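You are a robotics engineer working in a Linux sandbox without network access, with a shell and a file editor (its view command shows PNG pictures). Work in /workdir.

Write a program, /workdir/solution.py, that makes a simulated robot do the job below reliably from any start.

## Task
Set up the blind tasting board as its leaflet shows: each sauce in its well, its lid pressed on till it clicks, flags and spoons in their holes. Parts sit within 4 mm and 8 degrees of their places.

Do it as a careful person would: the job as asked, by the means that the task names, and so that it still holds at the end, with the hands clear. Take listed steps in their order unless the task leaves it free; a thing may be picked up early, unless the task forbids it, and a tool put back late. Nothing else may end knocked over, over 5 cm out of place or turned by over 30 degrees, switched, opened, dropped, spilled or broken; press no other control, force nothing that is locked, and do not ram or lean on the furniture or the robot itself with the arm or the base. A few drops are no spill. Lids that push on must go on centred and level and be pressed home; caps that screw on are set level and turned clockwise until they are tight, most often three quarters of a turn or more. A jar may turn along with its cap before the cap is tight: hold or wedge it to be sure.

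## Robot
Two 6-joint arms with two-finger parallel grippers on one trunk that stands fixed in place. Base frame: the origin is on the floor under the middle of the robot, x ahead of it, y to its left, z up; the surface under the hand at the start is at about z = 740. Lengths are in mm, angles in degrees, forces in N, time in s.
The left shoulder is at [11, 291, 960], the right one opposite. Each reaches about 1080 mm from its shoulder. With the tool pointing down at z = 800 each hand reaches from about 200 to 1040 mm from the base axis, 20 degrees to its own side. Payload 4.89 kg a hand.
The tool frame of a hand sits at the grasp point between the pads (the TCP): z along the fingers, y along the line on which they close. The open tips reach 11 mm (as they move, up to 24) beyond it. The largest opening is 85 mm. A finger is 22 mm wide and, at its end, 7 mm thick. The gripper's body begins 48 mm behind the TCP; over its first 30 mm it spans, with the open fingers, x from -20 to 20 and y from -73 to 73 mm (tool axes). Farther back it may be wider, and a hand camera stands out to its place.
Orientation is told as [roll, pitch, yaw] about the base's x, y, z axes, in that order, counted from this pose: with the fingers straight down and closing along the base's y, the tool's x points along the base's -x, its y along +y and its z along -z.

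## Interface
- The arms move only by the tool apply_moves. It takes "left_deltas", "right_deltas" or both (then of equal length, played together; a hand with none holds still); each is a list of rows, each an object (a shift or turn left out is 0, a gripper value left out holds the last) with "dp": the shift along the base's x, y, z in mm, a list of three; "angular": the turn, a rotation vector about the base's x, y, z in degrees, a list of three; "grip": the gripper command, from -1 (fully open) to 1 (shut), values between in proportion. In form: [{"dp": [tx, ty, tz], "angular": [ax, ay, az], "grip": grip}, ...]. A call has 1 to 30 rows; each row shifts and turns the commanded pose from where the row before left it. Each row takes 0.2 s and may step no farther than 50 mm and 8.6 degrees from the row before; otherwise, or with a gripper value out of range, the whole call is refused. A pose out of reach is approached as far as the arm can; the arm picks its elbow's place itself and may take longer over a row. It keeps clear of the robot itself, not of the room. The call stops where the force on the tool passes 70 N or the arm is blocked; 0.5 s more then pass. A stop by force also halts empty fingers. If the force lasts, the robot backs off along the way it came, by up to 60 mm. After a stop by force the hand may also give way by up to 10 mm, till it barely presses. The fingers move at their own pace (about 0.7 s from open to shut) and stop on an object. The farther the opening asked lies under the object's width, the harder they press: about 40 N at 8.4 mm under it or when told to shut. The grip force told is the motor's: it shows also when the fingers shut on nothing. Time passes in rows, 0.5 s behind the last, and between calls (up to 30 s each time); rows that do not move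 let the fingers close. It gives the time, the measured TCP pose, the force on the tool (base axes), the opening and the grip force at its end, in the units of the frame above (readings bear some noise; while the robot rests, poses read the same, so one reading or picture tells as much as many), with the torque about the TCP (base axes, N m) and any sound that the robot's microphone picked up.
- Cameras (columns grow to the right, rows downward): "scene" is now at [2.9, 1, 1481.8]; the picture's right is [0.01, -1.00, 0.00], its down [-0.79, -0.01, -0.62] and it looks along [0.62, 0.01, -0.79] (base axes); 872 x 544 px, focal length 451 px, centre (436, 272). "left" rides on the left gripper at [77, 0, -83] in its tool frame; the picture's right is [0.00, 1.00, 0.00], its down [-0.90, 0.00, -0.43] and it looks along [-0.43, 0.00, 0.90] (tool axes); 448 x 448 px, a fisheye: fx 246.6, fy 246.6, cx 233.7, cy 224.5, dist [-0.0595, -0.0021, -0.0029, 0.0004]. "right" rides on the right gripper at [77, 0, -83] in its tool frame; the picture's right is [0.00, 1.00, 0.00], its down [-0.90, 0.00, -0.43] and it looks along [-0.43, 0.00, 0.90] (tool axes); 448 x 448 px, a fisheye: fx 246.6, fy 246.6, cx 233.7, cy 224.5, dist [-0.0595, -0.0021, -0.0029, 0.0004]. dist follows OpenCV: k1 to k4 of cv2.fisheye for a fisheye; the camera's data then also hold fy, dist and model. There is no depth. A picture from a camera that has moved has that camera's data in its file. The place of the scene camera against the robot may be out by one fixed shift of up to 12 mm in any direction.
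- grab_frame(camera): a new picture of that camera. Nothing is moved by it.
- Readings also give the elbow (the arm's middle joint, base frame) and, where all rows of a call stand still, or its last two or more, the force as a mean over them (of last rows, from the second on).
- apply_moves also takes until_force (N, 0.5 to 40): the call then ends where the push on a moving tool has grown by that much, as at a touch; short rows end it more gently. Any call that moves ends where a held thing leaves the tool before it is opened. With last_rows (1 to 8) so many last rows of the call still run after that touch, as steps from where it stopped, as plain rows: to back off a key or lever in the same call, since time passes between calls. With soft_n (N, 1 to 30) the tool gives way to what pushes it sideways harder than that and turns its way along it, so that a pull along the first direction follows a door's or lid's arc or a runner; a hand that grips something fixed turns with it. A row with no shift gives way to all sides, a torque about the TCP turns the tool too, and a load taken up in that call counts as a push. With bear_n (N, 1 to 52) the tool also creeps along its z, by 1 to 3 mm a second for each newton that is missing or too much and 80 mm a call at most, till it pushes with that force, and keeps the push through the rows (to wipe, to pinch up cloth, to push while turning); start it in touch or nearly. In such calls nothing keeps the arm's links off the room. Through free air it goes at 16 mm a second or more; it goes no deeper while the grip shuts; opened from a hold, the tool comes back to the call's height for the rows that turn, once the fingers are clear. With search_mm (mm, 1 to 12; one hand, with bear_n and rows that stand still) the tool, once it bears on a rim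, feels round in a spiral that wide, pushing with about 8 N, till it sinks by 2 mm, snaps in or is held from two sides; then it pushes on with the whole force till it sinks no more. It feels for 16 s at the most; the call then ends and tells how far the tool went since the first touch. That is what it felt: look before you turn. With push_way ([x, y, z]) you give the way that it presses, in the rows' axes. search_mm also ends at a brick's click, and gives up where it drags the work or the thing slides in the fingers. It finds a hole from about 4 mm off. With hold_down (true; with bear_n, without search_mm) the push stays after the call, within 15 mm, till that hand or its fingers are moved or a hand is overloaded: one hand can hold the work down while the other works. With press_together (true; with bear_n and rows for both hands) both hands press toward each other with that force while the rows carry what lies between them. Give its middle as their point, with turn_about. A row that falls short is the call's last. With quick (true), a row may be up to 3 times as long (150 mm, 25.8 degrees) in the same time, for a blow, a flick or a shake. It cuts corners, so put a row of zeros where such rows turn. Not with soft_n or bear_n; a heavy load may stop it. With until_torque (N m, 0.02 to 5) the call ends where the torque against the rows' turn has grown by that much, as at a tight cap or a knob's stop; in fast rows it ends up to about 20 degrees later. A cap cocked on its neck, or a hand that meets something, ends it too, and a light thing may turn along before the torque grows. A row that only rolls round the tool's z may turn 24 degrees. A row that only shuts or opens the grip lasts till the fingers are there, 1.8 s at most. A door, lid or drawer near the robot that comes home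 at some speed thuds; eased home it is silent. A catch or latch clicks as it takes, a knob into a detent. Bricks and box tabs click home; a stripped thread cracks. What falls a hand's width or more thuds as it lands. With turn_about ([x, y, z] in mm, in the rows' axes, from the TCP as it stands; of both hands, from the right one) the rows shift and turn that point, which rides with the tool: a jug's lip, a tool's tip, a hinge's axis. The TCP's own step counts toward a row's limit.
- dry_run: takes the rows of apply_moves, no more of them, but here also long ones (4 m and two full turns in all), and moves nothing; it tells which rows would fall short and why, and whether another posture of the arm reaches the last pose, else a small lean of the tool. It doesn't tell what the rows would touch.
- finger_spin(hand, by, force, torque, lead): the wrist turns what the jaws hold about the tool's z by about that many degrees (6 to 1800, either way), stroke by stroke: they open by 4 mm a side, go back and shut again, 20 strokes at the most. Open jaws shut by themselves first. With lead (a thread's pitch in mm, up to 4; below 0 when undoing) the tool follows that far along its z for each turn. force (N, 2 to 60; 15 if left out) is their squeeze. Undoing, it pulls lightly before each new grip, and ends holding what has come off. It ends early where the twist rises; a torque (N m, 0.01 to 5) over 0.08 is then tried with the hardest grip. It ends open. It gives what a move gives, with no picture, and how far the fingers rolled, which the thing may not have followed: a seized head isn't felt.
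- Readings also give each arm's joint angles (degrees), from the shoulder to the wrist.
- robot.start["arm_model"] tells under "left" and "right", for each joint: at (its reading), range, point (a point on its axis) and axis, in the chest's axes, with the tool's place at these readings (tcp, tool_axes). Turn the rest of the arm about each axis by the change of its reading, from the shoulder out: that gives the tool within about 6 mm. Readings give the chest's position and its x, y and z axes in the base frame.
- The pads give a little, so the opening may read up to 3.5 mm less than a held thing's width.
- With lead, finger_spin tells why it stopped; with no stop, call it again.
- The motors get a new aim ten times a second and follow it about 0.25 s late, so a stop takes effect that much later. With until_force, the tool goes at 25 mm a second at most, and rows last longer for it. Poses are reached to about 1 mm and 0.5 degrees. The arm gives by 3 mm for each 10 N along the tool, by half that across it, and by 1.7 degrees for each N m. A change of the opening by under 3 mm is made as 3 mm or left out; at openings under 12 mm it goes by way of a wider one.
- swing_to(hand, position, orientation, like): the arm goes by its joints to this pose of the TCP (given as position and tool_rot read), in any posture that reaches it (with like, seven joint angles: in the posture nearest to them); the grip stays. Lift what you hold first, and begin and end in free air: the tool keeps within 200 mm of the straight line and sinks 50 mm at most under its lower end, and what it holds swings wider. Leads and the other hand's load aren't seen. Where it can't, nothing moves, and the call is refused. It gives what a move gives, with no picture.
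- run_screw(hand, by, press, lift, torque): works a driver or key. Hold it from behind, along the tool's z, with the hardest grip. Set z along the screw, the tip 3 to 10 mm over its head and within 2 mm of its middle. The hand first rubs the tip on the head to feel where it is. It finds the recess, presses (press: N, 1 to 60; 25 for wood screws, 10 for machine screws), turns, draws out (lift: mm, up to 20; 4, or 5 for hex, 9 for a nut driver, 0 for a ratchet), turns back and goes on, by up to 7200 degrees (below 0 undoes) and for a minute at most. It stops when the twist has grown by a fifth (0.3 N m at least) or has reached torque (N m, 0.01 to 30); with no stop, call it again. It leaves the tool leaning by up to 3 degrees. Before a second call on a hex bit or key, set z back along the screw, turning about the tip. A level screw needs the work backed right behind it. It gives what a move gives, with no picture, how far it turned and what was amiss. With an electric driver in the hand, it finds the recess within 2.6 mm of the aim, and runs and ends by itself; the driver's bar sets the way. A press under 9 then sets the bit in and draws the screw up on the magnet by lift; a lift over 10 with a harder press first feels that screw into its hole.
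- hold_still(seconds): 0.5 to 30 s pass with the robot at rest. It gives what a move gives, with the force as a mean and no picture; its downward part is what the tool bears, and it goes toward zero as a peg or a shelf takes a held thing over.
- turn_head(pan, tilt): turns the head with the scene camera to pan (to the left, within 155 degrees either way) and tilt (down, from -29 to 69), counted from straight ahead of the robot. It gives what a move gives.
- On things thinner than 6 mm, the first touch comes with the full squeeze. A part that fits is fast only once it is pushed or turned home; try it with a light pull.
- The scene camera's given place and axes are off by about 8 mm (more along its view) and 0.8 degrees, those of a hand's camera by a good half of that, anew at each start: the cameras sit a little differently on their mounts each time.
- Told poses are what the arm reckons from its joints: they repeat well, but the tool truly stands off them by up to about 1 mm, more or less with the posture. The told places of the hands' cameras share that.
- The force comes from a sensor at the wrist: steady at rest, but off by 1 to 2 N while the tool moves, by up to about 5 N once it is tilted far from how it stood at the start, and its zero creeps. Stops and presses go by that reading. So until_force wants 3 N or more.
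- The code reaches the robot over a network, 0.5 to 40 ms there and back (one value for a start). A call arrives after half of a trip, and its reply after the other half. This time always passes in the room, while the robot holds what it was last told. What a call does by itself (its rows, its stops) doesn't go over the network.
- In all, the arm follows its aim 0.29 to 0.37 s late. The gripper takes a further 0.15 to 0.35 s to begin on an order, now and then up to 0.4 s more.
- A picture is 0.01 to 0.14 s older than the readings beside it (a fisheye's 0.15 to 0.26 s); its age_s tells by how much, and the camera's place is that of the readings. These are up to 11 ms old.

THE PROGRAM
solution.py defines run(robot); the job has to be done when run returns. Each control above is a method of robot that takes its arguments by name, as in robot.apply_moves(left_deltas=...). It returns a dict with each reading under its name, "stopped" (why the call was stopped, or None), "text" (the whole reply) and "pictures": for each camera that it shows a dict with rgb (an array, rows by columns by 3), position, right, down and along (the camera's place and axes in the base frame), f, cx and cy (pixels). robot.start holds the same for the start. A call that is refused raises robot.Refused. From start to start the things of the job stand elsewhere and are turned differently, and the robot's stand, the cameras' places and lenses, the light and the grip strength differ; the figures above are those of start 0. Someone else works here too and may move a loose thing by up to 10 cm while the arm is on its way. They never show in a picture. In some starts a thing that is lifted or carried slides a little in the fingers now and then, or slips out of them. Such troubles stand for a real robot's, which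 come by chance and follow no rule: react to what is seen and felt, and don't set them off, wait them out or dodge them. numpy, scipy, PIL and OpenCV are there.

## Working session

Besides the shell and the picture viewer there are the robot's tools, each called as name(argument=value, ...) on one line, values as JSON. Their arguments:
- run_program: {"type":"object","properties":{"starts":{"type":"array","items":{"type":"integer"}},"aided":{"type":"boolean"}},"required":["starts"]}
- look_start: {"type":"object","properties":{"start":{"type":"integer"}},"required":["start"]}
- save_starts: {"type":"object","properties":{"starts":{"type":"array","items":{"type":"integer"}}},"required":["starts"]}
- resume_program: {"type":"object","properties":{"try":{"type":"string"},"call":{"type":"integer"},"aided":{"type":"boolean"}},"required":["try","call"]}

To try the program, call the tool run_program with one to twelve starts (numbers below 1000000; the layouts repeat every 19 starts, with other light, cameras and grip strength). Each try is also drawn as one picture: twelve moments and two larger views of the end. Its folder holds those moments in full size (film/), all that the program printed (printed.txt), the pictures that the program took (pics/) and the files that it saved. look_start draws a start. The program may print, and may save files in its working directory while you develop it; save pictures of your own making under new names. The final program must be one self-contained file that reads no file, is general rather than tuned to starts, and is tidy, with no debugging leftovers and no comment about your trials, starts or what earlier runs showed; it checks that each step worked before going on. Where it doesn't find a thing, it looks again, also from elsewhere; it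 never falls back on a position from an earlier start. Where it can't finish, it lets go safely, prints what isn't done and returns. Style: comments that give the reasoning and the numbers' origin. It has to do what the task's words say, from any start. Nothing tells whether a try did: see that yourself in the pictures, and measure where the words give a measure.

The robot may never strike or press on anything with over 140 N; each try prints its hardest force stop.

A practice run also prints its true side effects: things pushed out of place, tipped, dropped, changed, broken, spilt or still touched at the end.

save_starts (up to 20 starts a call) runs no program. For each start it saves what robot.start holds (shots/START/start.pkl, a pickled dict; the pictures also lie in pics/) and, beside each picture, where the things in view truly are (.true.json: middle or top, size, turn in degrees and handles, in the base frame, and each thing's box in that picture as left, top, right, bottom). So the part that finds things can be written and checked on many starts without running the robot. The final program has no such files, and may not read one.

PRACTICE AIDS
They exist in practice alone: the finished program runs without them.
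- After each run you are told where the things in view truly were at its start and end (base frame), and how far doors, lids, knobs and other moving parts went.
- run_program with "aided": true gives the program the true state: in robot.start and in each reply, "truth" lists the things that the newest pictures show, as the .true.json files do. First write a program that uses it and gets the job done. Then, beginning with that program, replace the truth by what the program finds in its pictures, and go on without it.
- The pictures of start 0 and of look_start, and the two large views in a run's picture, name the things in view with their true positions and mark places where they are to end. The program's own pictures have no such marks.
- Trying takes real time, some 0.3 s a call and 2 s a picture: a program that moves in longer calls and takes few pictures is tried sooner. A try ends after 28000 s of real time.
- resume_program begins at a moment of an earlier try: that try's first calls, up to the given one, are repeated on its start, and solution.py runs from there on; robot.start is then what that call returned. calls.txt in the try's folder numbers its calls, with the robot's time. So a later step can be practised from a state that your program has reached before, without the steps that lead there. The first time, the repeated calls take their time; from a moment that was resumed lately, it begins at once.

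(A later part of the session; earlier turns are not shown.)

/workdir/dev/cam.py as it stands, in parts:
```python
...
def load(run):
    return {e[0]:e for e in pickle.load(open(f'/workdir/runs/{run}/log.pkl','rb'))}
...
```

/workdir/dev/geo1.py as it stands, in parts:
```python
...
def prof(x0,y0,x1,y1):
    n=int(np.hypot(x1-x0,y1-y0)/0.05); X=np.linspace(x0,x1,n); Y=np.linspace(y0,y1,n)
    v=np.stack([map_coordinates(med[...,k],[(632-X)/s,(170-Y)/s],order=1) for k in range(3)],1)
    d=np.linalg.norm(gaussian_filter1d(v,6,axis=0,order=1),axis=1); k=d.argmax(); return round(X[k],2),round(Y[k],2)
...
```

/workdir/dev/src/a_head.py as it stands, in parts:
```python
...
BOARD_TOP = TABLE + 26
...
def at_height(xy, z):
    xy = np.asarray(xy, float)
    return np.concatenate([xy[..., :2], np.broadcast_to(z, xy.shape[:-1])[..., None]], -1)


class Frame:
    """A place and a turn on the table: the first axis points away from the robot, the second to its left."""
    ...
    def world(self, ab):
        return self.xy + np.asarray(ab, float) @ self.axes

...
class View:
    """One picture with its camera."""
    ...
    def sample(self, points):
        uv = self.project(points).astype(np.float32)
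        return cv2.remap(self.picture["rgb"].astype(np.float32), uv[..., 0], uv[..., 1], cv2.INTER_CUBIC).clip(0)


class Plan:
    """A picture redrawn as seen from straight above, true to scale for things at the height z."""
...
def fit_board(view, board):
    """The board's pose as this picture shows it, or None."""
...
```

run_program(starts=[1,2,3,4,5,6,9,10,11,13], aided=true)

```text
start 1: the program ran to its end; ended at 112 s after 91 calls; force stops 0; side effects: none; picture: runs/010_start1/film.png
truly, at the start (base frame, mm): barbecue sauce sample middle [427.0, -169.0, 760.0], turned -19.0 degrees; pink flag middle [608.0, 88.0, 786.0], turned -75.0 degrees; mustard sample middle [330.0, -252.0, 760.0], turned 175.0 degrees; blue flag middle [572.0, 215.0, 786.0], turned -75.0 degrees; ketchup sample middle [626.0, -190.0, 760.0], turned 31.0 degrees; white flag middle [630.0, -1.0, 786.0], turned -75.0 degrees; relish sample middle [513.0, -262.0, 760.0], turned -79.0 degrees; purple flag middle [588.0, 170.0, 786.0], turned -75.0 degrees; burger sauce sample middle [296.0, 17.0, 760.0], turned -168.0 degrees; black flag middle [619.0, 42.0, 786.0], turned -75.0 degrees; mayonnaise sample middle [317.0, -110.0, 760.0], turned 102.0 degrees; teal flag middle [596.0, 127.0, 786.0], turned -75.0 degrees; tasting spoon middle [642.0, -41.0, 798.0], turned -75.0 degrees; tasting spoon middle [653.0, -84.0, 798.0], turned -75.0 degrees; sample lid middle [303.0, 158.0, 746.0], turned -119.0 degrees; sample lid middle [397.0, 359.0, 746.0], turned -55.0 degrees
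truly, at the end (base frame, mm): barbecue sauce sample middle [427.0, -169.0, 760.0], turned -19.0 degrees; pink flag middle [608.0, 88.0, 786.0], turned -75.0 degrees; mustard sample middle [330.0, -252.0, 760.0], turned 175.0 degrees; blue flag middle [572.0, 215.0, 786.0], turned -75.0 degrees; ketchup sample middle [626.0, -190.0, 760.0], turned 31.0 degrees; white flag middle [630.0, -1.0, 786.0], turned -75.0 degrees; relish sample middle [513.0, -262.0, 760.0], turned -79.0 degrees; purple flag middle [588.0, 170.0, 786.0], turned -75.0 degrees; burger sauce sample middle [296.0, 17.0, 760.0], turned -168.0 degrees; black flag middle [619.0, 42.0, 786.0], turned -75.0 degrees; mayonnaise sample middle [317.0, -110.0, 760.0], turned 102.0 degrees; teal flag middle [596.0, 127.0, 786.0], turned -75.0 degrees; tasting spoon middle [642.0, -41.0, 798.0], turned -75.0 degrees; tasting spoon middle [653.0, -84.0, 798.0], turned -75.0 degrees; sample lid middle [303.0, 158.0, 746.0], turned -119.0 degrees; sample lid middle [397.0, 359.0, 746.0], turned -55.0 degrees
coarse [432.5  92.5] 0.0
left [ 2.62 -3.3   1.63 -0.75  0.08 -0.42] [451.45  88.74] 0.4 0.11 [30, 30, 30, 30]
right [ 1.19 -3.22 -6.61  0.34  0.29  0.03] [451.3   88.54] 0.18 0.06 [30, 30, 30, 30]

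start 2: the program ran to its end; ended at 115 s after 91 calls; force stops 0; side effects: none; picture: runs/010_start2/film.png
truly, at the start (base frame, mm): barbecue sauce sample middle [348.0, -47.0, 760.0], turned 40.0 degrees; pink flag middle [640.0, -27.0, 786.0], turned -90.0 degrees; mustard sample middle [397.0, -261.0, 760.0], turned -95.0 degrees; blue flag middle [638.0, 104.0, 786.0], turned -90.0 degrees; ketchup sample middle [618.0, -274.0, 760.0], turned -139.0 degrees; white flag middle [639.0, -119.0, 786.0], turned -90.0 degrees; relish sample middle [719.0, -265.0, 760.0], turned 98.0 degrees; purple flag middle [641.0, 57.0, 786.0], turned -90.0 degrees; burger sauce sample middle [378.0, -134.0, 760.0], turned 58.0 degrees; black flag middle [639.0, -75.0, 786.0], turned -90.0 degrees; mayonnaise sample middle [597.0, -401.0, 760.0], turned 24.0 degrees; teal flag middle [639.0, 13.0, 786.0], turned -90.0 degrees; tasting spoon middle [639.0, -161.0, 798.0], turned -90.0 degrees; tasting spoon middle [639.0, -205.0, 798.0], turned -90.0 degrees; sample lid middle [365.0, 86.0, 746.0], turned -145.0 degrees; sample lid middle [601.0, 188.0, 746.0], turned 106.0 degrees
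truly, at the end (base frame, mm): barbecue sauce sample middle [348.0, -47.0, 760.0], turned 40.0 degrees; pink flag middle [640.0, -27.0, 786.0], turned -90.0 degrees; mustard sample middle [397.0, -261.0, 760.0], turned -95.0 degrees; blue flag middle [638.0, 104.0, 786.0], turned -90.0 degrees; ketchup sample middle [618.0, -274.0, 760.0], turned -139.0 degrees; white flag middle [639.0, -119.0, 786.0], turned -90.0 degrees; relish sample middle [719.0, -265.0, 760.0], turned 98.0 degrees; purple flag middle [641.0, 57.0, 786.0], turned -90.0 degrees; burger sauce sample middle [378.0, -134.0, 760.0], turned 58.0 degrees; black flag middle [639.0, -75.0, 786.0], turned -90.0 degrees; mayonnaise sample middle [597.0, -401.0, 760.0], turned 24.0 degrees; teal flag middle [639.0, 13.0, 786.0], turned -90.0 degrees; tasting spoon middle [639.0, -161.0, 798.0], turned -90.0 degrees; tasting spoon middle [639.0, -205.0, 798.0], turned -90.0 degrees; sample lid middle [365.0, 86.0, 746.0], turned -145.0 degrees; sample lid middle [601.0, 188.0, 746.0], turned 106.0 degrees
coarse [490.  -5.] 0.0
left [ 2.28 -0.9   0.49  0.09  0.45 -0.04] [501.64 -13.45] 0.3 0.09 [30, 30, 30, 30]
right [  0.72   3.82 -10.26  -0.05  -0.13  -0.44] [501.99 -12.14] -0.19 0.08 [30, 30, 30, 30]

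start 3: the program ran to its end; ended at 113 s after 91 calls; force stops 0; side effects: none; picture: runs/010_start3/film.png
truly, at the start (base frame, mm): barbecue sauce sample middle [665.0, -284.0, 760.0], turned 115.0 degrees; pink flag middle [540.0, -16.0, 786.0], turned -87.0 degrees; mustard sample middle [478.0, -270.0, 760.0], turned 163.0 degrees; blue flag middle [532.0, 116.0, 786.0], turned -88.0 degrees; ketchup sample middle [275.0, -125.0, 760.0], turned 4.0 degrees; white flag middle [543.0, -107.0, 786.0], turned -87.0 degrees; relish sample middle [395.0, -232.0, 760.0], turned 9.0 degrees; purple flag middle [537.0, 69.0, 786.0], turned -88.0 degrees; burger sauce sample middle [246.0, -254.0, 760.0], turned 105.0 degrees; black flag middle [540.0, -64.0, 786.0], turned -87.0 degrees; mayonnaise sample middle [315.0, -267.0, 760.0], turned -170.0 degrees; teal flag middle [536.0, 24.0, 786.0], turned -87.0 degrees; tasting spoon middle [545.0, -150.0, 798.0], turned -87.0 degrees; tasting spoon middle [547.0, -194.0, 798.0], turned -87.0 degrees; sample lid middle [305.0, 348.0, 746.0], turned -176.0 degrees; sample lid middle [641.0, 261.0, 746.0], turned 113.0 degrees
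truly, at the end (base frame, mm): barbecue sauce sample middle [665.0, -284.0, 760.0], turned 115.0 degrees; pink flag middle [540.0, -16.0, 786.0], turned -87.0 degrees; mustard sample middle [478.0, -270.0, 760.0], turned 163.0 degrees; blue flag middle [532.0, 116.0, 786.0], turned -88.0 degrees; ketchup sample middle [275.0, -125.0, 760.0], turned 4.0 degrees; white flag middle [543.0, -107.0, 786.0], turned -87.0 degrees; relish sample middle [395.0, -232.0, 760.0], turned 9.0 degrees; purple flag middle [537.0, 69.0, 786.0], turned -88.0 degrees; burger sauce sample middle [246.0, -254.0, 760.0], turned 105.0 degrees; black flag middle [540.0, -64.0, 786.0], turned -87.0 degrees; mayonnaise sample middle [315.0, -267.0, 760.0], turned -170.0 degrees; teal flag middle [536.0, 24.0, 786.0], turned -87.0 degrees; tasting spoon middle [545.0, -150.0, 798.0], turned -87.0 degrees; tasting spoon middle [547.0, -194.0, 798.0], turned -87.0 degrees; sample lid middle [305.0, 348.0, 746.0], turned -176.0 degrees; sample lid middle [641.0, 261.0, 746.0], turned 113.0 degrees
coarse [397.5  37.5] 0.0
left [ 2.89 -1.94 -3.18  0.03  0.16 -0.17] [401.24  37.96] 0.64 0.09 [30, 30, 30, 30]
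right [ 2.13 -0.28 -8.34  0.2  -0.49  0.4 ] [402.18  38.48] -0.26 0.07 [28, 30, 29, 29]

start 4: the program ran to its end; ended at 115 s after 91 calls; force stops 0; side effects: none; picture: runs/010_start4/film.png
truly, at the start (base frame, mm): barbecue sauce sample middle [649.0, -111.0, 760.0], turned 71.0 degrees; pink flag middle [625.0, 163.0, 786.0], turned -91.0 degrees; mustard sample middle [386.0, -159.0, 760.0], turned 74.0 degrees; blue flag middle [625.0, 295.0, 786.0], turned -91.0 degrees; ketchup sample middle [373.0, -27.0, 760.0], turned -167.0 degrees; white flag middle [622.0, 72.0, 786.0], turned -91.0 degrees; relish sample middle [452.0, -275.0, 760.0], turned 65.0 degrees; purple flag middle [628.0, 248.0, 786.0], turned -91.0 degrees; burger sauce sample middle [374.0, -306.0, 760.0], turned -179.0 degrees; black flag middle [623.0, 116.0, 786.0], turned -91.0 degrees; mayonnaise sample middle [587.0, -292.0, 760.0], turned -28.0 degrees; teal flag middle [624.0, 204.0, 786.0], turned -91.0 degrees; tasting spoon middle [622.0, 29.0, 798.0], turned -91.0 degrees; tasting spoon middle [621.0, -15.0, 798.0], turned -91.0 degrees; sample lid middle [360.0, 93.0, 746.0], turned 44.0 degrees; sample lid middle [609.0, 376.0, 746.0], turned 149.0 degrees
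truly, at the end (base frame, mm): barbecue sauce sample middle [649.0, -111.0, 760.0], turned 71.0 degrees; pink flag middle [625.0, 163.0, 786.0], turned -91.0 degrees; mustard sample middle [386.0, -159.0, 760.0], turned 74.0 degrees; blue flag middle [625.0, 295.0, 786.0], turned -91.0 degrees; ketchup sample middle [373.0, -27.0, 760.0], turned -167.0 degrees; white flag middle [622.0, 72.0, 786.0], turned -91.0 degrees; relish sample middle [452.0, -275.0, 760.0], turned 65.0 degrees; purple flag middle [628.0, 248.0, 786.0], turned -91.0 degrees; burger sauce sample middle [374.0, -306.0, 760.0], turned -179.0 degrees; black flag middle [623.0, 116.0, 786.0], turned -91.0 degrees; mayonnaise sample middle [587.0, -292.0, 760.0], turned -28.0 degrees; teal flag middle [624.0, 204.0, 786.0], turned -91.0 degrees; tasting spoon middle [622.0, 29.0, 798.0], turned -91.0 degrees; tasting spoon middle [621.0, -15.0, 798.0], turned -91.0 degrees; sample lid middle [360.0, 93.0, 746.0], turned 44.0 degrees; sample lid middle [609.0, 376.0, 746.0], turned 149.0 degrees
coarse [522.5  90. ] 0.0
left [ 1.05 -3.08  2.38 -0.12  0.33 -0.15] [501.57  88.31] -0.15 0.1 [30, 30, 30, 30]
right [-2.23  0.42 -4.24 -0.29  0.27 -0.81] [501.27  87.91] 0.59 0.07 [28, 30, 28, 30]

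start 5: the program ran to its end; ended at 113 s after 91 calls; force stops 0; side effects: none; picture: runs/010_start5/film.png
truly, at the start (base frame, mm): barbecue sauce sample middle [530.0, -180.0, 760.0], turned -13.0 degrees; pink flag middle [548.0, 65.0, 786.0], turned -77.0 degrees; mustard sample middle [324.0, -312.0, 760.0], turned -79.0 degrees; blue flag middle [515.0, 193.0, 786.0], turned -77.0 degrees; ketchup sample middle [576.0, -370.0, 760.0], turned -7.0 degrees; white flag middle [567.0, -24.0, 786.0], turned -77.0 degrees; relish sample middle [647.0, -270.0, 760.0], turned 14.0 degrees; purple flag middle [529.0, 148.0, 786.0], turned -77.0 degrees; burger sauce sample middle [275.0, -141.0, 760.0], turned -53.0 degrees; black flag middle [557.0, 19.0, 786.0], turned -77.0 degrees; mayonnaise sample middle [561.0, -288.0, 760.0], turned -105.0 degrees; teal flag middle [537.0, 104.0, 786.0], turned -77.0 degrees; tasting spoon middle [577.0, -65.0, 798.0], turned -77.0 degrees; tasting spoon middle [587.0, -108.0, 798.0], turned -77.0 degrees; sample lid middle [600.0, 266.0, 746.0], turned -20.0 degrees; sample lid middle [256.0, 70.0, 746.0], turned 38.0 degrees
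truly, at the end (base frame, mm): barbecue sauce sample middle [530.0, -180.0, 760.0], turned -13.0 degrees; pink flag middle [548.0, 65.0, 786.0], turned -77.0 degrees; mustard sample middle [324.0, -312.0, 760.0], turned -79.0 degrees; blue flag middle [515.0, 193.0, 786.0], turned -77.0 degrees; ketchup sample middle [576.0, -370.0, 760.0], turned -7.0 degrees; white flag middle [567.0, -24.0, 786.0], turned -77.0 degrees; relish sample middle [647.0, -270.0, 760.0], turned 14.0 degrees; purple flag middle [529.0, 148.0, 786.0], turned -77.0 degrees; burger sauce sample middle [275.0, -141.0, 760.0], turned -53.0 degrees; black flag middle [557.0, 19.0, 786.0], turned -77.0 degrees; mayonnaise sample middle [561.0, -288.0, 760.0], turned -105.0 degrees; teal flag middle [537.0, 104.0, 786.0], turned -77.0 degrees; tasting spoon middle [577.0, -65.0, 798.0], turned -77.0 degrees; tasting spoon middle [587.0, -108.0, 798.0], turned -77.0 degrees; sample lid middle [600.0, 266.0, 746.0], turned -20.0 degrees; sample lid middle [256.0, 70.0, 746.0], turned 38.0 degrees
coarse [390.  20.] 0.0
left [ 3.16 -3.2   1.23  0.19  0.04 -0.2 ] [402.28  37.71] -0.56 0.06 [30, 30, 30, 30]
right [-6.47 -3.96  8.38  0.08 -0.41  0.54] [401.41  38.17] 0.04 0.08 [30, 30, 30, 30]
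OFF right_sur0 [ 571.466549    -51.71856781 1000.        ] [-1.666549   -1.58143219 -0.7       ] None
OFF right_sur1 [ 571.58396048 -231.71852952 1000.        ] [-1.68396048 -1.28147048 -0.5       ] None
OFF right_sur2 [ 411.58399452 -231.82289528 1000.        ] [-1.18399452 -1.97710472 -1.2       ] None
OFF right_hov1 [ 337.57915782 -306.44699339  900.        ] [-1.67915782 -1.15300661 -1.2       ] None
OFF right_hov2 [ 576. -370.  900.] [-1.1 -1.5 -0.8] None
OFF right_hov3 [ 647. -270.  900.] [-1.9 -1.4 -0.6] None
OFF right_hov4 [ 275. -141.  900.] [-1.2 -1.5 -0.9] None
OFF right_hov5 [ 561. -288.  900.] [-1.4 -1.8 -0.9] None
OFF right_rack0 [566.48203701 -16.348116   900.        ] [-1.68203701 -1.351884   -0.8       ] None

start 6: the program ran to its end; ended at 111 s after 91 calls; force stops 0; side effects: none; picture: runs/010_start6/film.png
truly, at the start (base frame, mm): barbecue sauce sample middle [668.0, 58.0, 760.0], turned 88.0 degrees; pink flag middle [587.0, 197.0, 786.0], turned -92.0 degrees; mustard sample middle [652.0, -45.0, 760.0], turned -37.0 degrees; blue flag middle [589.0, 329.0, 786.0], turned -92.0 degrees; ketchup sample middle [321.0, -5.0, 760.0], turned 63.0 degrees; white flag middle [582.0, 106.0, 786.0], turned -92.0 degrees; relish sample middle [433.0, -192.0, 760.0], turned 35.0 degrees; purple flag middle [591.0, 281.0, 786.0], turned -92.0 degrees; burger sauce sample middle [468.0, -89.0, 760.0], turned -94.0 degrees; black flag middle [584.0, 149.0, 786.0], turned -92.0 degrees; mayonnaise sample middle [650.0, -138.0, 760.0], turned 17.0 degrees; teal flag middle [587.0, 237.0, 786.0], turned -92.0 degrees; tasting spoon middle [581.0, 63.0, 798.0], turned -92.0 degrees; tasting spoon middle [580.0, 19.0, 798.0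], turned -92.0 degrees; sample lid middle [661.0, 435.0, 746.0], turned 104.0 degrees; sample lid middle [299.0, 191.0, 746.0], turned 8.0 degrees
truly, at the end (base frame, mm): barbecue sauce sample middle [668.0, 58.0, 760.0], turned 88.0 degrees; pink flag middle [587.0, 197.0, 786.0], turned -92.0 degrees; mustard sample middle [652.0, -45.0, 760.0], turned -37.0 degrees; blue flag middle [589.0, 329.0, 786.0], turned -92.0 degrees; ketchup sample middle [321.0, -5.0, 760.0], turned 63.0 degrees; white flag middle [582.0, 106.0, 786.0], turned -92.0 degrees; relish sample middle [433.0, -192.0, 760.0], turned 35.0 degrees; purple flag middle [591.0, 281.0, 786.0], turned -92.0 degrees; burger sauce sample middle [468.0, -89.0, 760.0], turned -94.0 degrees; black flag middle [584.0, 149.0, 786.0], turned -92.0 degrees; mayonnaise sample middle [650.0, -138.0, 760.0], turned 17.0 degrees; teal flag middle [587.0, 237.0, 786.0], turned -92.0 degrees; tasting spoon middle [581.0, 63.0, 798.0], turned -92.0 degrees; tasting spoon middle [580.0, 19.0, 798.0], turned -92.0 degrees; sample lid middle [661.0, 435.0, 746.0], turned 104.0 degrees; sample lid middle [299.0, 191.0, 746.0], turned 8.0 degrees
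coarse [462.5 185. ] 0.0
left [ -1.49  -0.83 -13.14  -0.25   0.37  -1.17] [451.87 187.33] 1.01 0.09 [30, 30, 29, 30]
right [-1.27  4.06  5.83 -0.03  0.77 -0.08] [451.45 187.3 ] 0.35 0.09 [30, 30, 30, 30]
OFF right_hov4 [468. -89. 900.] [-2.   1.1 -0.4] None
OFF right_hov5 [ 650. -138.  900.] [-2.2  0.3  0.2] None
OFF right_rack0 [583.61751914 113.02953839 900.        ] [-2.01751914  0.97046161 -0.3       ] None
OFF right_rack2 [583.42927106 107.03249223 900.        ] [-2.02927106  0.76750777 -0.5       ] None

start 9: the program ran to its end; ended at 115 s after 91 calls; force stops 0; side effects: none; picture: runs/010_start9/film.png
truly, at the start (base frame, mm): barbecue sauce sample middle [435.0, -60.0, 760.0], turned 40.0 degrees; pink flag middle [593.0, 163.0, 786.0], turned -92.0 degrees; mustard sample middle [668.0, 85.0, 760.0], turned -104.0 degrees; blue flag middle [595.0, 294.0, 786.0], turned -92.0 degrees; ketchup sample middle [514.0, -85.0, 760.0], turned 5.0 degrees; white flag middle [589.0, 71.0, 786.0], turned -92.0 degrees; relish sample middle [594.0, -118.0, 760.0], turned 55.0 degrees; purple flag middle [597.0, 247.0, 786.0], turned -92.0 degrees; burger sauce sample middle [307.0, -16.0, 760.0], turned -123.0 degrees; black flag middle [590.0, 115.0, 786.0], turned -92.0 degrees; mayonnaise sample middle [480.0, -182.0, 760.0], turned -168.0 degrees; teal flag middle [593.0, 203.0, 786.0], turned -92.0 degrees; tasting spoon middle [588.0, 29.0, 798.0], turned -92.0 degrees; tasting spoon middle [587.0, -15.0, 798.0], turned -92.0 degrees; sample lid middle [309.0, 106.0, 746.0], turned 137.0 degrees; sample lid middle [352.0, 379.0, 746.0], turned 148.0 degrees
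truly, at the end (base frame, mm): barbecue sauce sample middle [435.0, -60.0, 760.0], turned 40.0 degrees; pink flag middle [593.0, 163.0, 786.0], turned -92.0 degrees; mustard sample middle [668.0, 85.0, 760.0], turned -104.0 degrees; blue flag middle [595.0, 294.0, 786.0], turned -92.0 degrees; ketchup sample middle [514.0, -85.0, 760.0], turned 5.0 degrees; white flag middle [589.0, 71.0, 786.0], turned -92.0 degrees; relish sample middle [594.0, -118.0, 760.0], turned 55.0 degrees; purple flag middle [597.0, 247.0, 786.0], turned -92.0 degrees; burger sauce sample middle [307.0, -16.0, 760.0], turned -123.0 degrees; black flag middle [590.0, 115.0, 786.0], turned -92.0 degrees; mayonnaise sample middle [480.0, -182.0, 760.0], turned -168.0 degrees; teal flag middle [593.0, 203.0, 786.0], turned -92.0 degrees; tasting spoon middle [588.0, 29.0, 798.0], turned -92.0 degrees; tasting spoon middle [587.0, -15.0, 798.0], turned -92.0 degrees; sample lid middle [309.0, 106.0, 746.0], turned 137.0 degrees; sample lid middle [352.0, 379.0, 746.0], turned 148.0 degrees
coarse [457.5 200. ] 0.0
left [ 2.45 -0.95  3.46 -0.09  0.23 -0.46] [451.89 187.55] 0.02 0.07 [28, 30, 30, 30]
right [ 3.38 -0.8  -1.8  -0.15  0.19  0.05] [452.32 188.39] -0.45 0.07 [28, 30, 30, 30]

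start 10: the program ran to its end; ended at 115 s after 91 calls; force stops 0; side effects: none; picture: runs/010_start10/film.png
truly, at the start (base frame, mm): barbecue sauce sample middle [505.0, -78.0, 760.0], turned 82.0 degrees; pink flag middle [783.0, -17.0, 786.0], turned -94.0 degrees; mustard sample middle [578.0, -257.0, 760.0], turned -108.0 degrees; blue flag middle [789.0, 115.0, 786.0], turned -94.0 degrees; ketchup sample middle [538.0, -330.0, 760.0], turned 75.0 degrees; white flag middle [776.0, -108.0, 786.0], turned -94.0 degrees; relish sample middle [492.0, -209.0, 760.0], turned 158.0 degrees; purple flag middle [790.0, 67.0, 786.0], turned -94.0 degrees; burger sauce sample middle [655.0, -275.0, 760.0], turned -27.0 degrees; black flag middle [778.0, -65.0, 786.0], turned -94.0 degrees; mayonnaise sample middle [747.0, -326.0, 760.0], turned -85.0 degrees; teal flag middle [784.0, 23.0, 786.0], turned -94.0 degrees; tasting spoon middle [773.0, -151.0, 798.0], turned -94.0 degrees; tasting spoon middle [771.0, -194.0, 798.0], turned -94.0 degrees; sample lid middle [574.0, 239.0, 746.0], turned -123.0 degrees; sample lid middle [508.0, 29.0, 746.0], turned 107.0 degrees
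truly, at the end (base frame, mm): barbecue sauce sample middle [505.0, -78.0, 760.0], turned 82.0 degrees; pink flag middle [783.0, -17.0, 786.0], turned -94.0 degrees; mustard sample middle [578.0, -257.0, 760.0], turned -108.0 degrees; blue flag middle [789.0, 115.0, 786.0], turned -94.0 degrees; ketchup sample middle [538.0, -330.0, 760.0], turned 75.0 degrees; white flag middle [776.0, -108.0, 786.0], turned -94.0 degrees; relish sample middle [492.0, -209.0, 760.0], turned 158.0 degrees; purple flag middle [790.0, 67.0, 786.0], turned -94.0 degrees; burger sauce sample middle [655.0, -275.0, 760.0], turned -27.0 degrees; black flag middle [778.0, -65.0, 786.0], turned -94.0 degrees; mayonnaise sample middle [747.0, -326.0, 760.0], turned -85.0 degrees; teal flag middle [784.0, 23.0, 786.0], turned -94.0 degrees; tasting spoon middle [773.0, -151.0, 798.0], turned -94.0 degrees; tasting spoon middle [771.0, -194.0, 798.0], turned -94.0 degrees; sample lid middle [574.0, 239.0, 746.0], turned -123.0 degrees; sample lid middle [508.0, 29.0, 746.0], turned 107.0 degrees
coarse [657.5  25. ] 0.0
left [ 0.64 -3.75  5.27  0.27  0.7   0.01] [652.14  38.68] -0.09 0.07 [29, 30, 30, 30]
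right [-0.54 -0.86 -0.24 -0.36  0.7   0.55] [653.13  37.37] -0.12 0.09 [30, 29, 30, 30]

start 11: the program ran to its end; ended at 110 s after 91 calls; force stops 0; side effects: none; picture: runs/010_start11/film.png
truly, at the start (base frame, mm): barbecue sauce sample middle [562.0, -257.0, 760.0], turned 84.0 degrees; pink flag middle [525.0, 91.0, 786.0], turned -91.0 degrees; mustard sample middle [526.0, -173.0, 760.0], turned 45.0 degrees; blue flag middle [524.0, 223.0, 786.0], turned -91.0 degrees; ketchup sample middle [276.0, 86.0, 760.0], turned -149.0 degrees; white flag middle [521.0, 0.0, 786.0], turned -91.0 degrees; relish sample middle [335.0, -188.0, 760.0], turned 12.0 degrees; purple flag middle [527.0, 176.0, 786.0], turned -91.0 degrees; burger sauce sample middle [246.0, -216.0, 760.0], turned -119.0 degrees; black flag middle [522.0, 44.0, 786.0], turned -91.0 degrees; mayonnaise sample middle [260.0, 8.0, 760.0], turned 145.0 degrees; teal flag middle [523.0, 132.0, 786.0], turned -91.0 degrees; tasting spoon middle [521.0, -42.0, 798.0], turned -91.0 degrees; tasting spoon middle [521.0, -86.0, 798.0], turned -91.0 degrees; sample lid middle [268.0, 180.0, 746.0], turned -38.0 degrees; sample lid middle [273.0, 301.0, 746.0], turned -47.0 degrees
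truly, at the end (base frame, mm): barbecue sauce sample middle [562.0, -257.0, 760.0], turned 84.0 degrees; pink flag middle [525.0, 91.0, 786.0], turned -91.0 degrees; mustard sample middle [526.0, -173.0, 760.0], turned 45.0 degrees; blue flag middle [524.0, 223.0, 786.0], turned -91.0 degrees; ketchup sample middle [276.0, 86.0, 760.0], turned -149.0 degrees; white flag middle [521.0, 0.0, 786.0], turned -91.0 degrees; relish sample middle [335.0, -188.0, 760.0], turned 12.0 degrees; purple flag middle [527.0, 176.0, 786.0], turned -91.0 degrees; burger sauce sample middle [246.0, -216.0, 760.0], turned -119.0 degrees; black flag middle [522.0, 44.0, 786.0], turned -91.0 degrees; mayonnaise sample middle [260.0, 8.0, 760.0], turned 145.0 degrees; teal flag middle [523.0, 132.0, 786.0], turned -91.0 degrees; tasting spoon middle [521.0, -42.0, 798.0], turned -91.0 degrees; tasting spoon middle [521.0, -86.0, 798.0], turned -91.0 degrees; sample lid middle [268.0, 180.0, 746.0], turned -38.0 degrees; sample lid middle [273.0, 301.0, 746.0], turned -47.0 degrees
coarse [412.5  85. ] 0.0
left [-2.01  4.77 -5.05  0.18 -0.04  0.47] [401.85  88.53] -0.2 0.09 [30, 30, 30, 30]
right [ 0.44  1.18  4.84  0.04  0.34 -0.13] [401.64  87.84] -0.14 0.07 [27, 30, 30, 30]

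start 13: the program ran to its end; ended at 110 s after 91 calls; force stops 0; side effects: none; picture: runs/010_start13/film.png
truly, at the start (base frame, mm): barbecue sauce sample middle [632.0, -21.0, 760.0], turned 107.0 degrees; pink flag middle [540.0, 150.0, 786.0], turned -89.0 degrees; mustard sample middle [505.0, -104.0, 760.0], turned 2.0 degrees; blue flag middle [536.0, 282.0, 786.0], turned -89.0 degrees; ketchup sample middle [342.0, -130.0, 760.0], turned -118.0 degrees; white flag middle [540.0, 58.0, 786.0], turned -89.0 degrees; relish sample middle [454.0, -210.0, 760.0], turned 66.0 degrees; purple flag middle [540.0, 234.0, 786.0], turned -89.0 degrees; burger sauce sample middle [279.0, -216.0, 760.0], turned 43.0 degrees; black flag middle [539.0, 102.0, 786.0], turned -89.0 degrees; mayonnaise sample middle [254.0, -49.0, 760.0], turned 62.0 degrees; teal flag middle [538.0, 190.0, 786.0], turned -89.0 degrees; tasting spoon middle [541.0, 16.0, 798.0], turned -89.0 degrees; tasting spoon middle [541.0, -28.0, 798.0], turned -89.0 degrees; sample lid middle [266.0, 155.0, 746.0], turned -123.0 degrees; sample lid middle [338.0, 358.0, 746.0], turned -123.0 degrees
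truly, at the end (base frame, mm): barbecue sauce sample middle [632.0, -21.0, 760.0], turned 107.0 degrees; pink flag middle [540.0, 150.0, 786.0], turned -89.0 degrees; mustard sample middle [505.0, -104.0, 760.0], turned 2.0 degrees; blue flag middle [536.0, 282.0, 786.0], turned -89.0 degrees; ketchup sample middle [342.0, -130.0, 760.0], turned -118.0 degrees; white flag middle [540.0, 58.0, 786.0], turned -89.0 degrees; relish sample middle [454.0, -210.0, 760.0], turned 66.0 degrees; purple flag middle [540.0, 234.0, 786.0], turned -89.0 degrees; burger sauce sample middle [279.0, -216.0, 760.0], turned 43.0 degrees; black flag middle [539.0, 102.0, 786.0], turned -89.0 degrees; mayonnaise sample middle [254.0, -49.0, 760.0], turned 62.0 degrees; teal flag middle [538.0, 190.0, 786.0], turned -89.0 degrees; tasting spoon middle [541.0, 16.0, 798.0], turned -89.0 degrees; tasting spoon middle [541.0, -28.0, 798.0], turned -89.0 degrees; sample lid middle [266.0, 155.0, 746.0], turned -123.0 degrees; sample lid middle [338.0, 358.0, 746.0], turned -123.0 degrees
coarse [420.  157.5] 0.0
left [ 0.33 -0.7  -0.13 -0.25 -0.49  0.07] [401.42 137.93] -0.14 0.11 [30, 30, 29, 30]
right [-1.15 -1.54 -4.07 -0.51  0.19 -0.03] [401.24 137.65] 0.89 0.09 [30, 30, 30, 30]
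```

```bash
cd /workdir/dev; cat > data.py <<'E'
import pickle,glob,cv2,numpy as np
np.set_printoptions(precision=2,suppress=True,linewidth=200)
def logs(pat='010_start*'):
    return {int(f.split('start')[1].split('/')[0]):pickle.load(open(f,'rb')) for f in sorted(glob.glob(f'/workdir/runs/{pat}/log.pkl'))}
def sheet(ims,cols,out='m1',labels=None):
    h=max(i.shape[0] for i in ims); w=max(i.shape[1] for i in ims); rows=(len(ims)+cols-1)//cols
    M=np.zeros((rows*h,cols*w,3),np.uint8)
    for k,i in enumerate(ims):
        i=np.clip(i,0,255).astype(np.uint8)
        if i.ndim==2: i=np.dstack([i]*3)
        i=np.ascontiguousarray(i)
        if labels: cv2.putText(i,str(labels[k]),(3,12),0,0.4,(255,255,0),1)
        M[k//cols*h:k//cols*h+i.shape[0],k%cols*w:k%cols*w+i.shape[1]]=i
    cv2.imwrite(f'/workdir/dev/{out}.png',M[...,::-1])
E
python - <<'E'
from data import *
L=logs(); ims=[];lab=[]
for k,n in [(1,'right_sur1'),(2,'right_sur1'),(6,'right_sur0'),(13,'right_sur2'),(3,'left_sur0'),(4,'left_sur1'),(10,'left_sur1'),(11,'left_sur2'),(5,'right_rack0'),(9,'left_rack1'),(11,'right_rack2'),(4,'left_rack2')]:
    ims.append(L[k][n]['pic']['rgb']); lab.append((k,n))
sheet(ims,4,labels=lab)
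E
```

```text
(no output)
```

View /workdir/dev/m1.png

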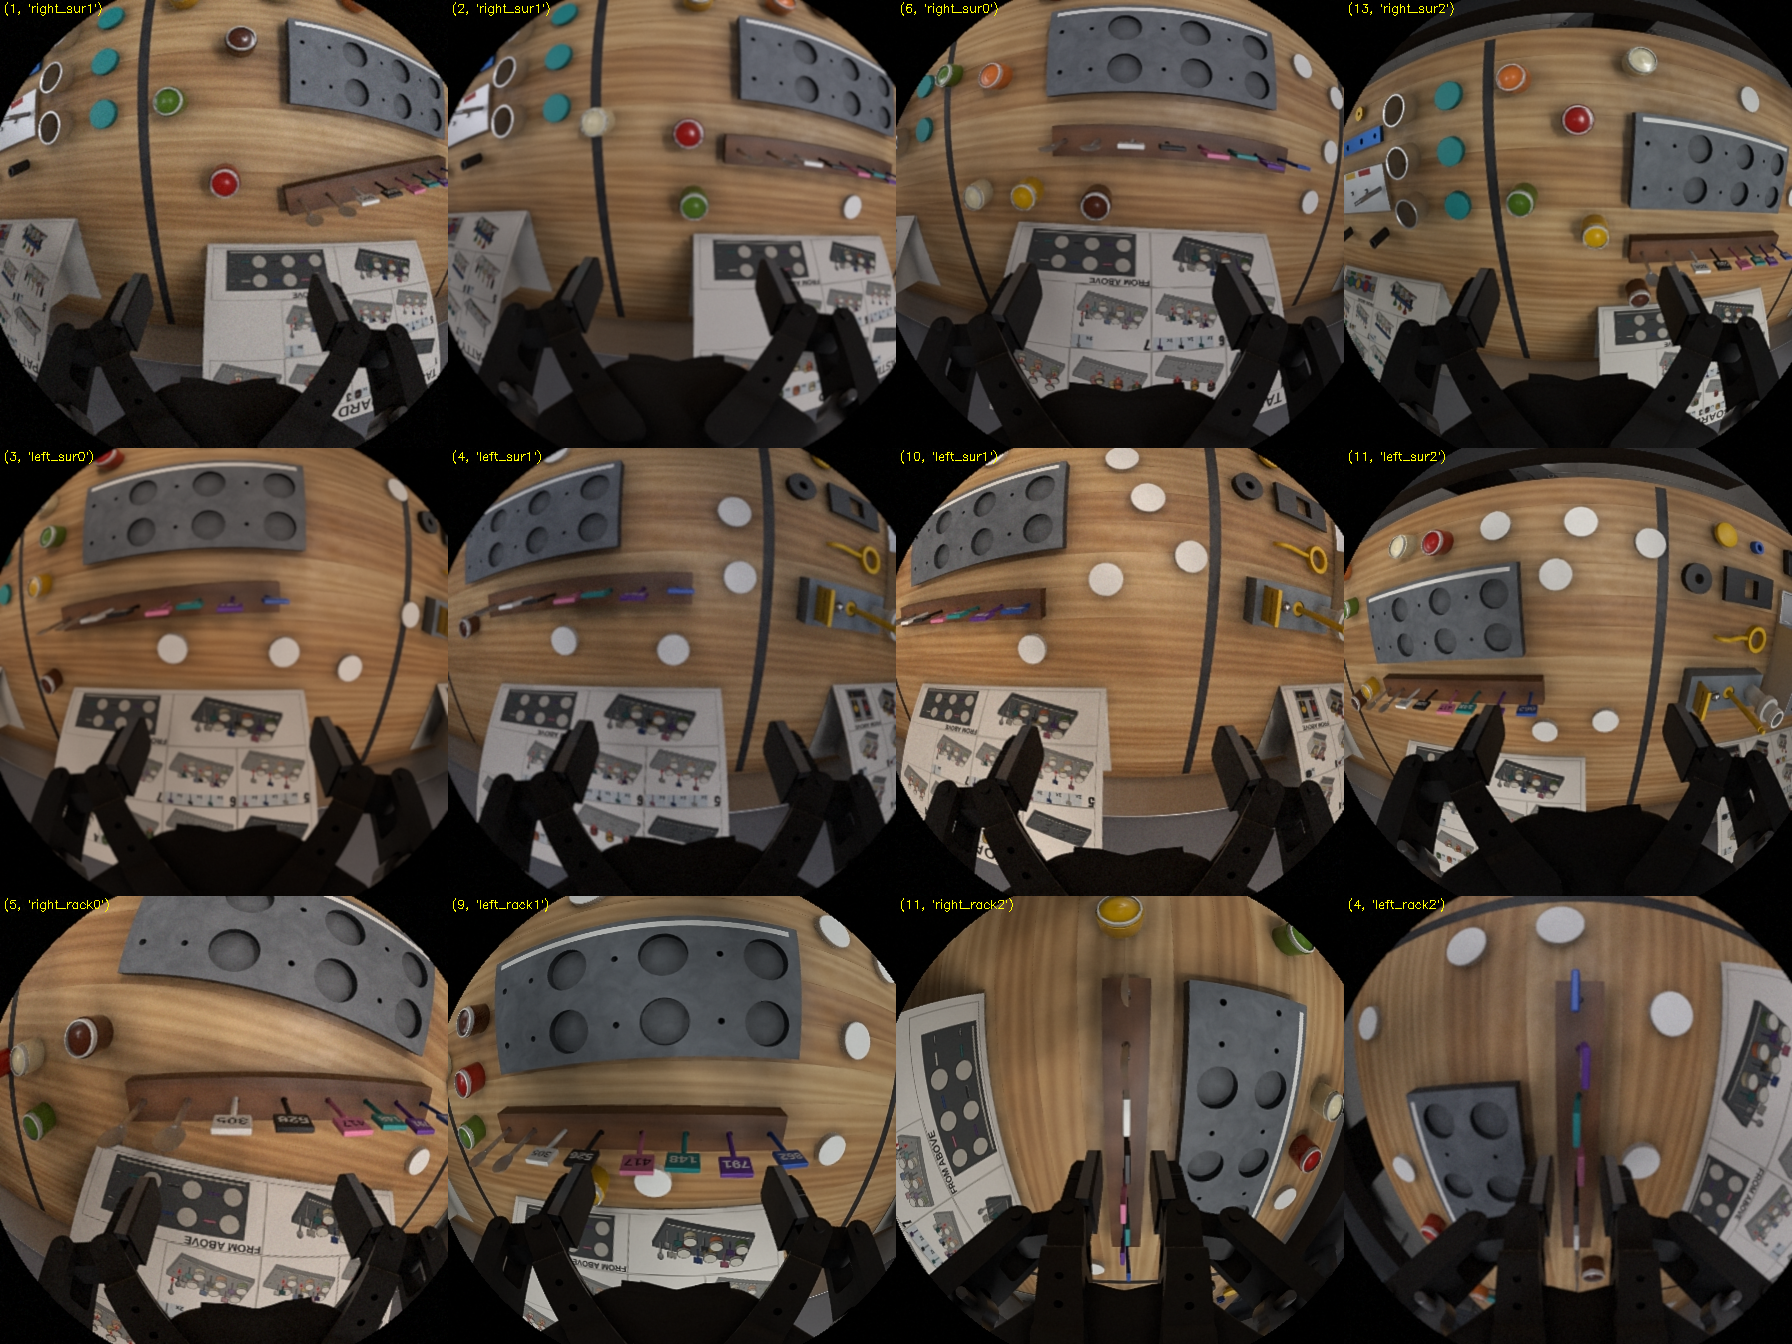

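```bash
cd /workdir/dev; cat >> data.py <<'E'
import sys; sys.path.insert(0,'/workdir/dev/src')
def truth(log):
    return list({(t['name'],tuple(t['centre'])):t for v in log.values() if isinstance(v,dict) for t in v['truth']}.values())
E
cat > t_jar0.py <<'E'
from data import *
from a_head import *
L=logs(); ims=[]; prof={}; col={}
def white(log,side):
    b=Frame(*log['board']); out=[]
    for k in range(4):
        v=View(log[f'{side}_cal{k}']['pic'],log[side+'_mount']); bb=fit_board(v,b)
        pts=at_height(bb.world(np.stack([np.full(30,-65),np.linspace(-170,110,30)],-1)),BOARD_TOP)
        out.append(np.median(v.sample(pts[None])[0],0))
    return np.array(out)
for k,log in L.items():
    W=white(log,'right'); w=W.mean(0); print(k,w,W.mean(1).round(), (W[:,2]/W[:,0]).round(2))
    T=[t for t in truth(log) if 'sample' in t['name'] and 'lid' not in t['name']]
    for i,t in sorted(enumerate(T),key=lambda e:e[1]['name']):
        e=min((log[f'right_hov{j}'] for j in range(6)),key=lambda e:np.linalg.norm(e['pos'][:2]-t['centre'][:2])); v=View(e['pic'],log['right_mount'])
        p=Plan(v,Frame(*t['centre'][:2],180),(32,32),781,0.5); rgb=p.rgb/w*200
        ims.append(rgb); r=np.hypot(p.a[:,None],p.b)
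        prof.setdefault(t['name'],[]).append([np.median(rgb[abs(r-x)<.5],0) for x in range(10,29)])
        col.setdefault(t['name'],[]).append(np.median(rgb[r<12],0))
sheet(ims,12)
for n in prof:
    P=np.mean(prof[n],0); print(n,'\n B',P[:,2].round(),'\n R',P[:,0].round()); c=np.array(col[n]); print(' R',c[:,0].round(),'G/R',(c[:,1]/c[:,0]),'B/R',c[:,2]/c[:,0])
E
python t_jar0.py
```

```text
1 [207.26 206.56 207.04] [214. 197. 203. 213.] [1.   1.   0.99 1.  ]
10 [222.49 224.66 221.42] [237. 226. 214. 214.] [1.   0.99 1.   1.  ]
11 [193.67 192.92 188.37] [199. 190. 185. 193.] [0.97 0.97 0.97 0.97]
13 [183.57 184.87 181.92] [179. 181. 175. 199.] [0.99 0.99 0.99 0.99]
2 [203.29 201.34 203.82] [210. 205. 196. 200.] [1.01 1.   1.   1.  ]
3 [200.6  195.67 191.47] [187. 195. 193. 209.] [0.96 0.95 0.96 0.95]
4 [189.3  188.68 188.74] [181. 193. 179. 203.] [1.   1.   0.99 1.  ]
5 [205.65 195.99 186.87] [200. 194. 199. 191.] [0.91 0.91 0.91 0.91]
6 [194.09 191.88 192.83] [184. 202. 203. 183.] [1.   0.99 1.   0.99]
9 [172.14 175.75 173.52] [189. 170. 162. 174.] [1.01 1.01 1.01 1.01]
barbecue sauce sample 
 B [ 19.  18.  18.  18.  20.  28.  54. 108. 128. 106.  73.  63.  58.  59.  60.  61.  62.  63.  64.] 
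 R [ 61.  60.  59.  57.  55.  55.  69. 117. 141. 131. 115. 106. 104. 109. 111. 112. 113. 115. 116.]
 R [65. 63. 62. 70. 61. 53. 63. 64. 62. 57.] G/R [0.49 0.53 0.48 0.52 0.53 0.46 0.48 0.49 0.49 0.47] B/R [0.3  0.37 0.29 0.35 0.39 0.28 0.31 0.31 0.33 0.27]
burger sauce sample 
 B [ 48.  46.  45.  44.  44.  45.  64. 112. 131. 111.  85.  77.  75.  76.  78.  78.  79.  80.  80.] 
 R [173. 170. 167. 163. 157. 147. 139. 149. 157. 143. 132. 131. 132. 132. 131. 132. 132. 133. 134.]
 R [166. 167. 188. 199. 153. 176. 177. 198. 170. 176.] G/R [0.56 0.54 0.54 0.53 0.57 0.53 0.53 0.57 0.52 0.54] B/R [0.33 0.26 0.26 0.25 0.34 0.25 0.23 0.33 0.23 0.28]
ketchup sample 
 B [ 14.  14.  14.  15.  17.  26.  58. 110. 129. 110.  77.  62.  57.  58.  59.  61.  63.  64.  65.] 
 R [126. 123. 120. 117. 112. 106. 109. 134. 148. 135. 120. 113. 111. 113. 115. 115. 115. 116. 118.]
 R [122. 128. 136. 148. 107. 138. 124. 129. 124. 125.] G/R [0.15 0.16 0.17 0.15 0.12 0.16 0.15 0.14 0.16 0.13] B/R [0.12 0.13 0.15 0.12 0.09 0.12 0.12 0.11 0.13 0.1 ]
mayonnaise sample 
 B [140. 137. 134. 131. 129. 125. 124. 132. 134. 118.  92.  78.  72.  70.  69.  69.  69.  69.  70.] 
 R [177. 173. 170. 166. 162. 156. 148. 148. 148. 139. 131. 127. 126. 126. 125. 125. 125. 126. 126.]
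 R [193. 161. 179. 190. 159. 207. 184. 190. 166. 167.] G/R [0.96 0.95 0.96 0.96 0.95 0.96 0.95 0.95 0.95 0.96] B/R [0.8  0.79 0.8  0.8  0.79 0.8  0.79 0.79 0.78 0.8 ]
mustard sample 
 B [ 21.  20.  20.  22.  28.  35.  60. 108. 129. 111.  85.  75.  75.  76.  76.  77.  78.  78.  79.] 
 R [166. 164. 162. 160. 155. 146. 139. 148. 155. 144. 134. 133. 134. 134. 133. 134. 134. 134. 135.]
 R [172. 176. 168. 165. 159. 155. 176. 193. 176. 155.] G/R [0.77 0.78 0.76 0.77 0.78 0.76 0.78 0.78 0.76 0.77] B/R [0.12 0.19 0.09 0.13 0.19 0.09 0.18 0.16 0.1  0.11]
relish sample 
 B [ 24.  23.  23.  24.  26.  32.  55. 109. 136. 113.  80.  66.  58.  60.  62.  63.  63.  65.  66.] 
 R [ 66.  64.  63.  62.  60.  60.  71. 117. 148. 138. 119. 106. 105. 111. 116. 118. 119. 121. 123.]
 R [66. 69. 81. 70. 56. 76. 65. 63. 64. 60.] G/R [1.41 1.42 1.41 1.43 1.43 1.41 1.44 1.4  1.43 1.45] B/R [0.38 0.4  0.39 0.35 0.38 0.37 0.36 0.38 0.36 0.35]
```

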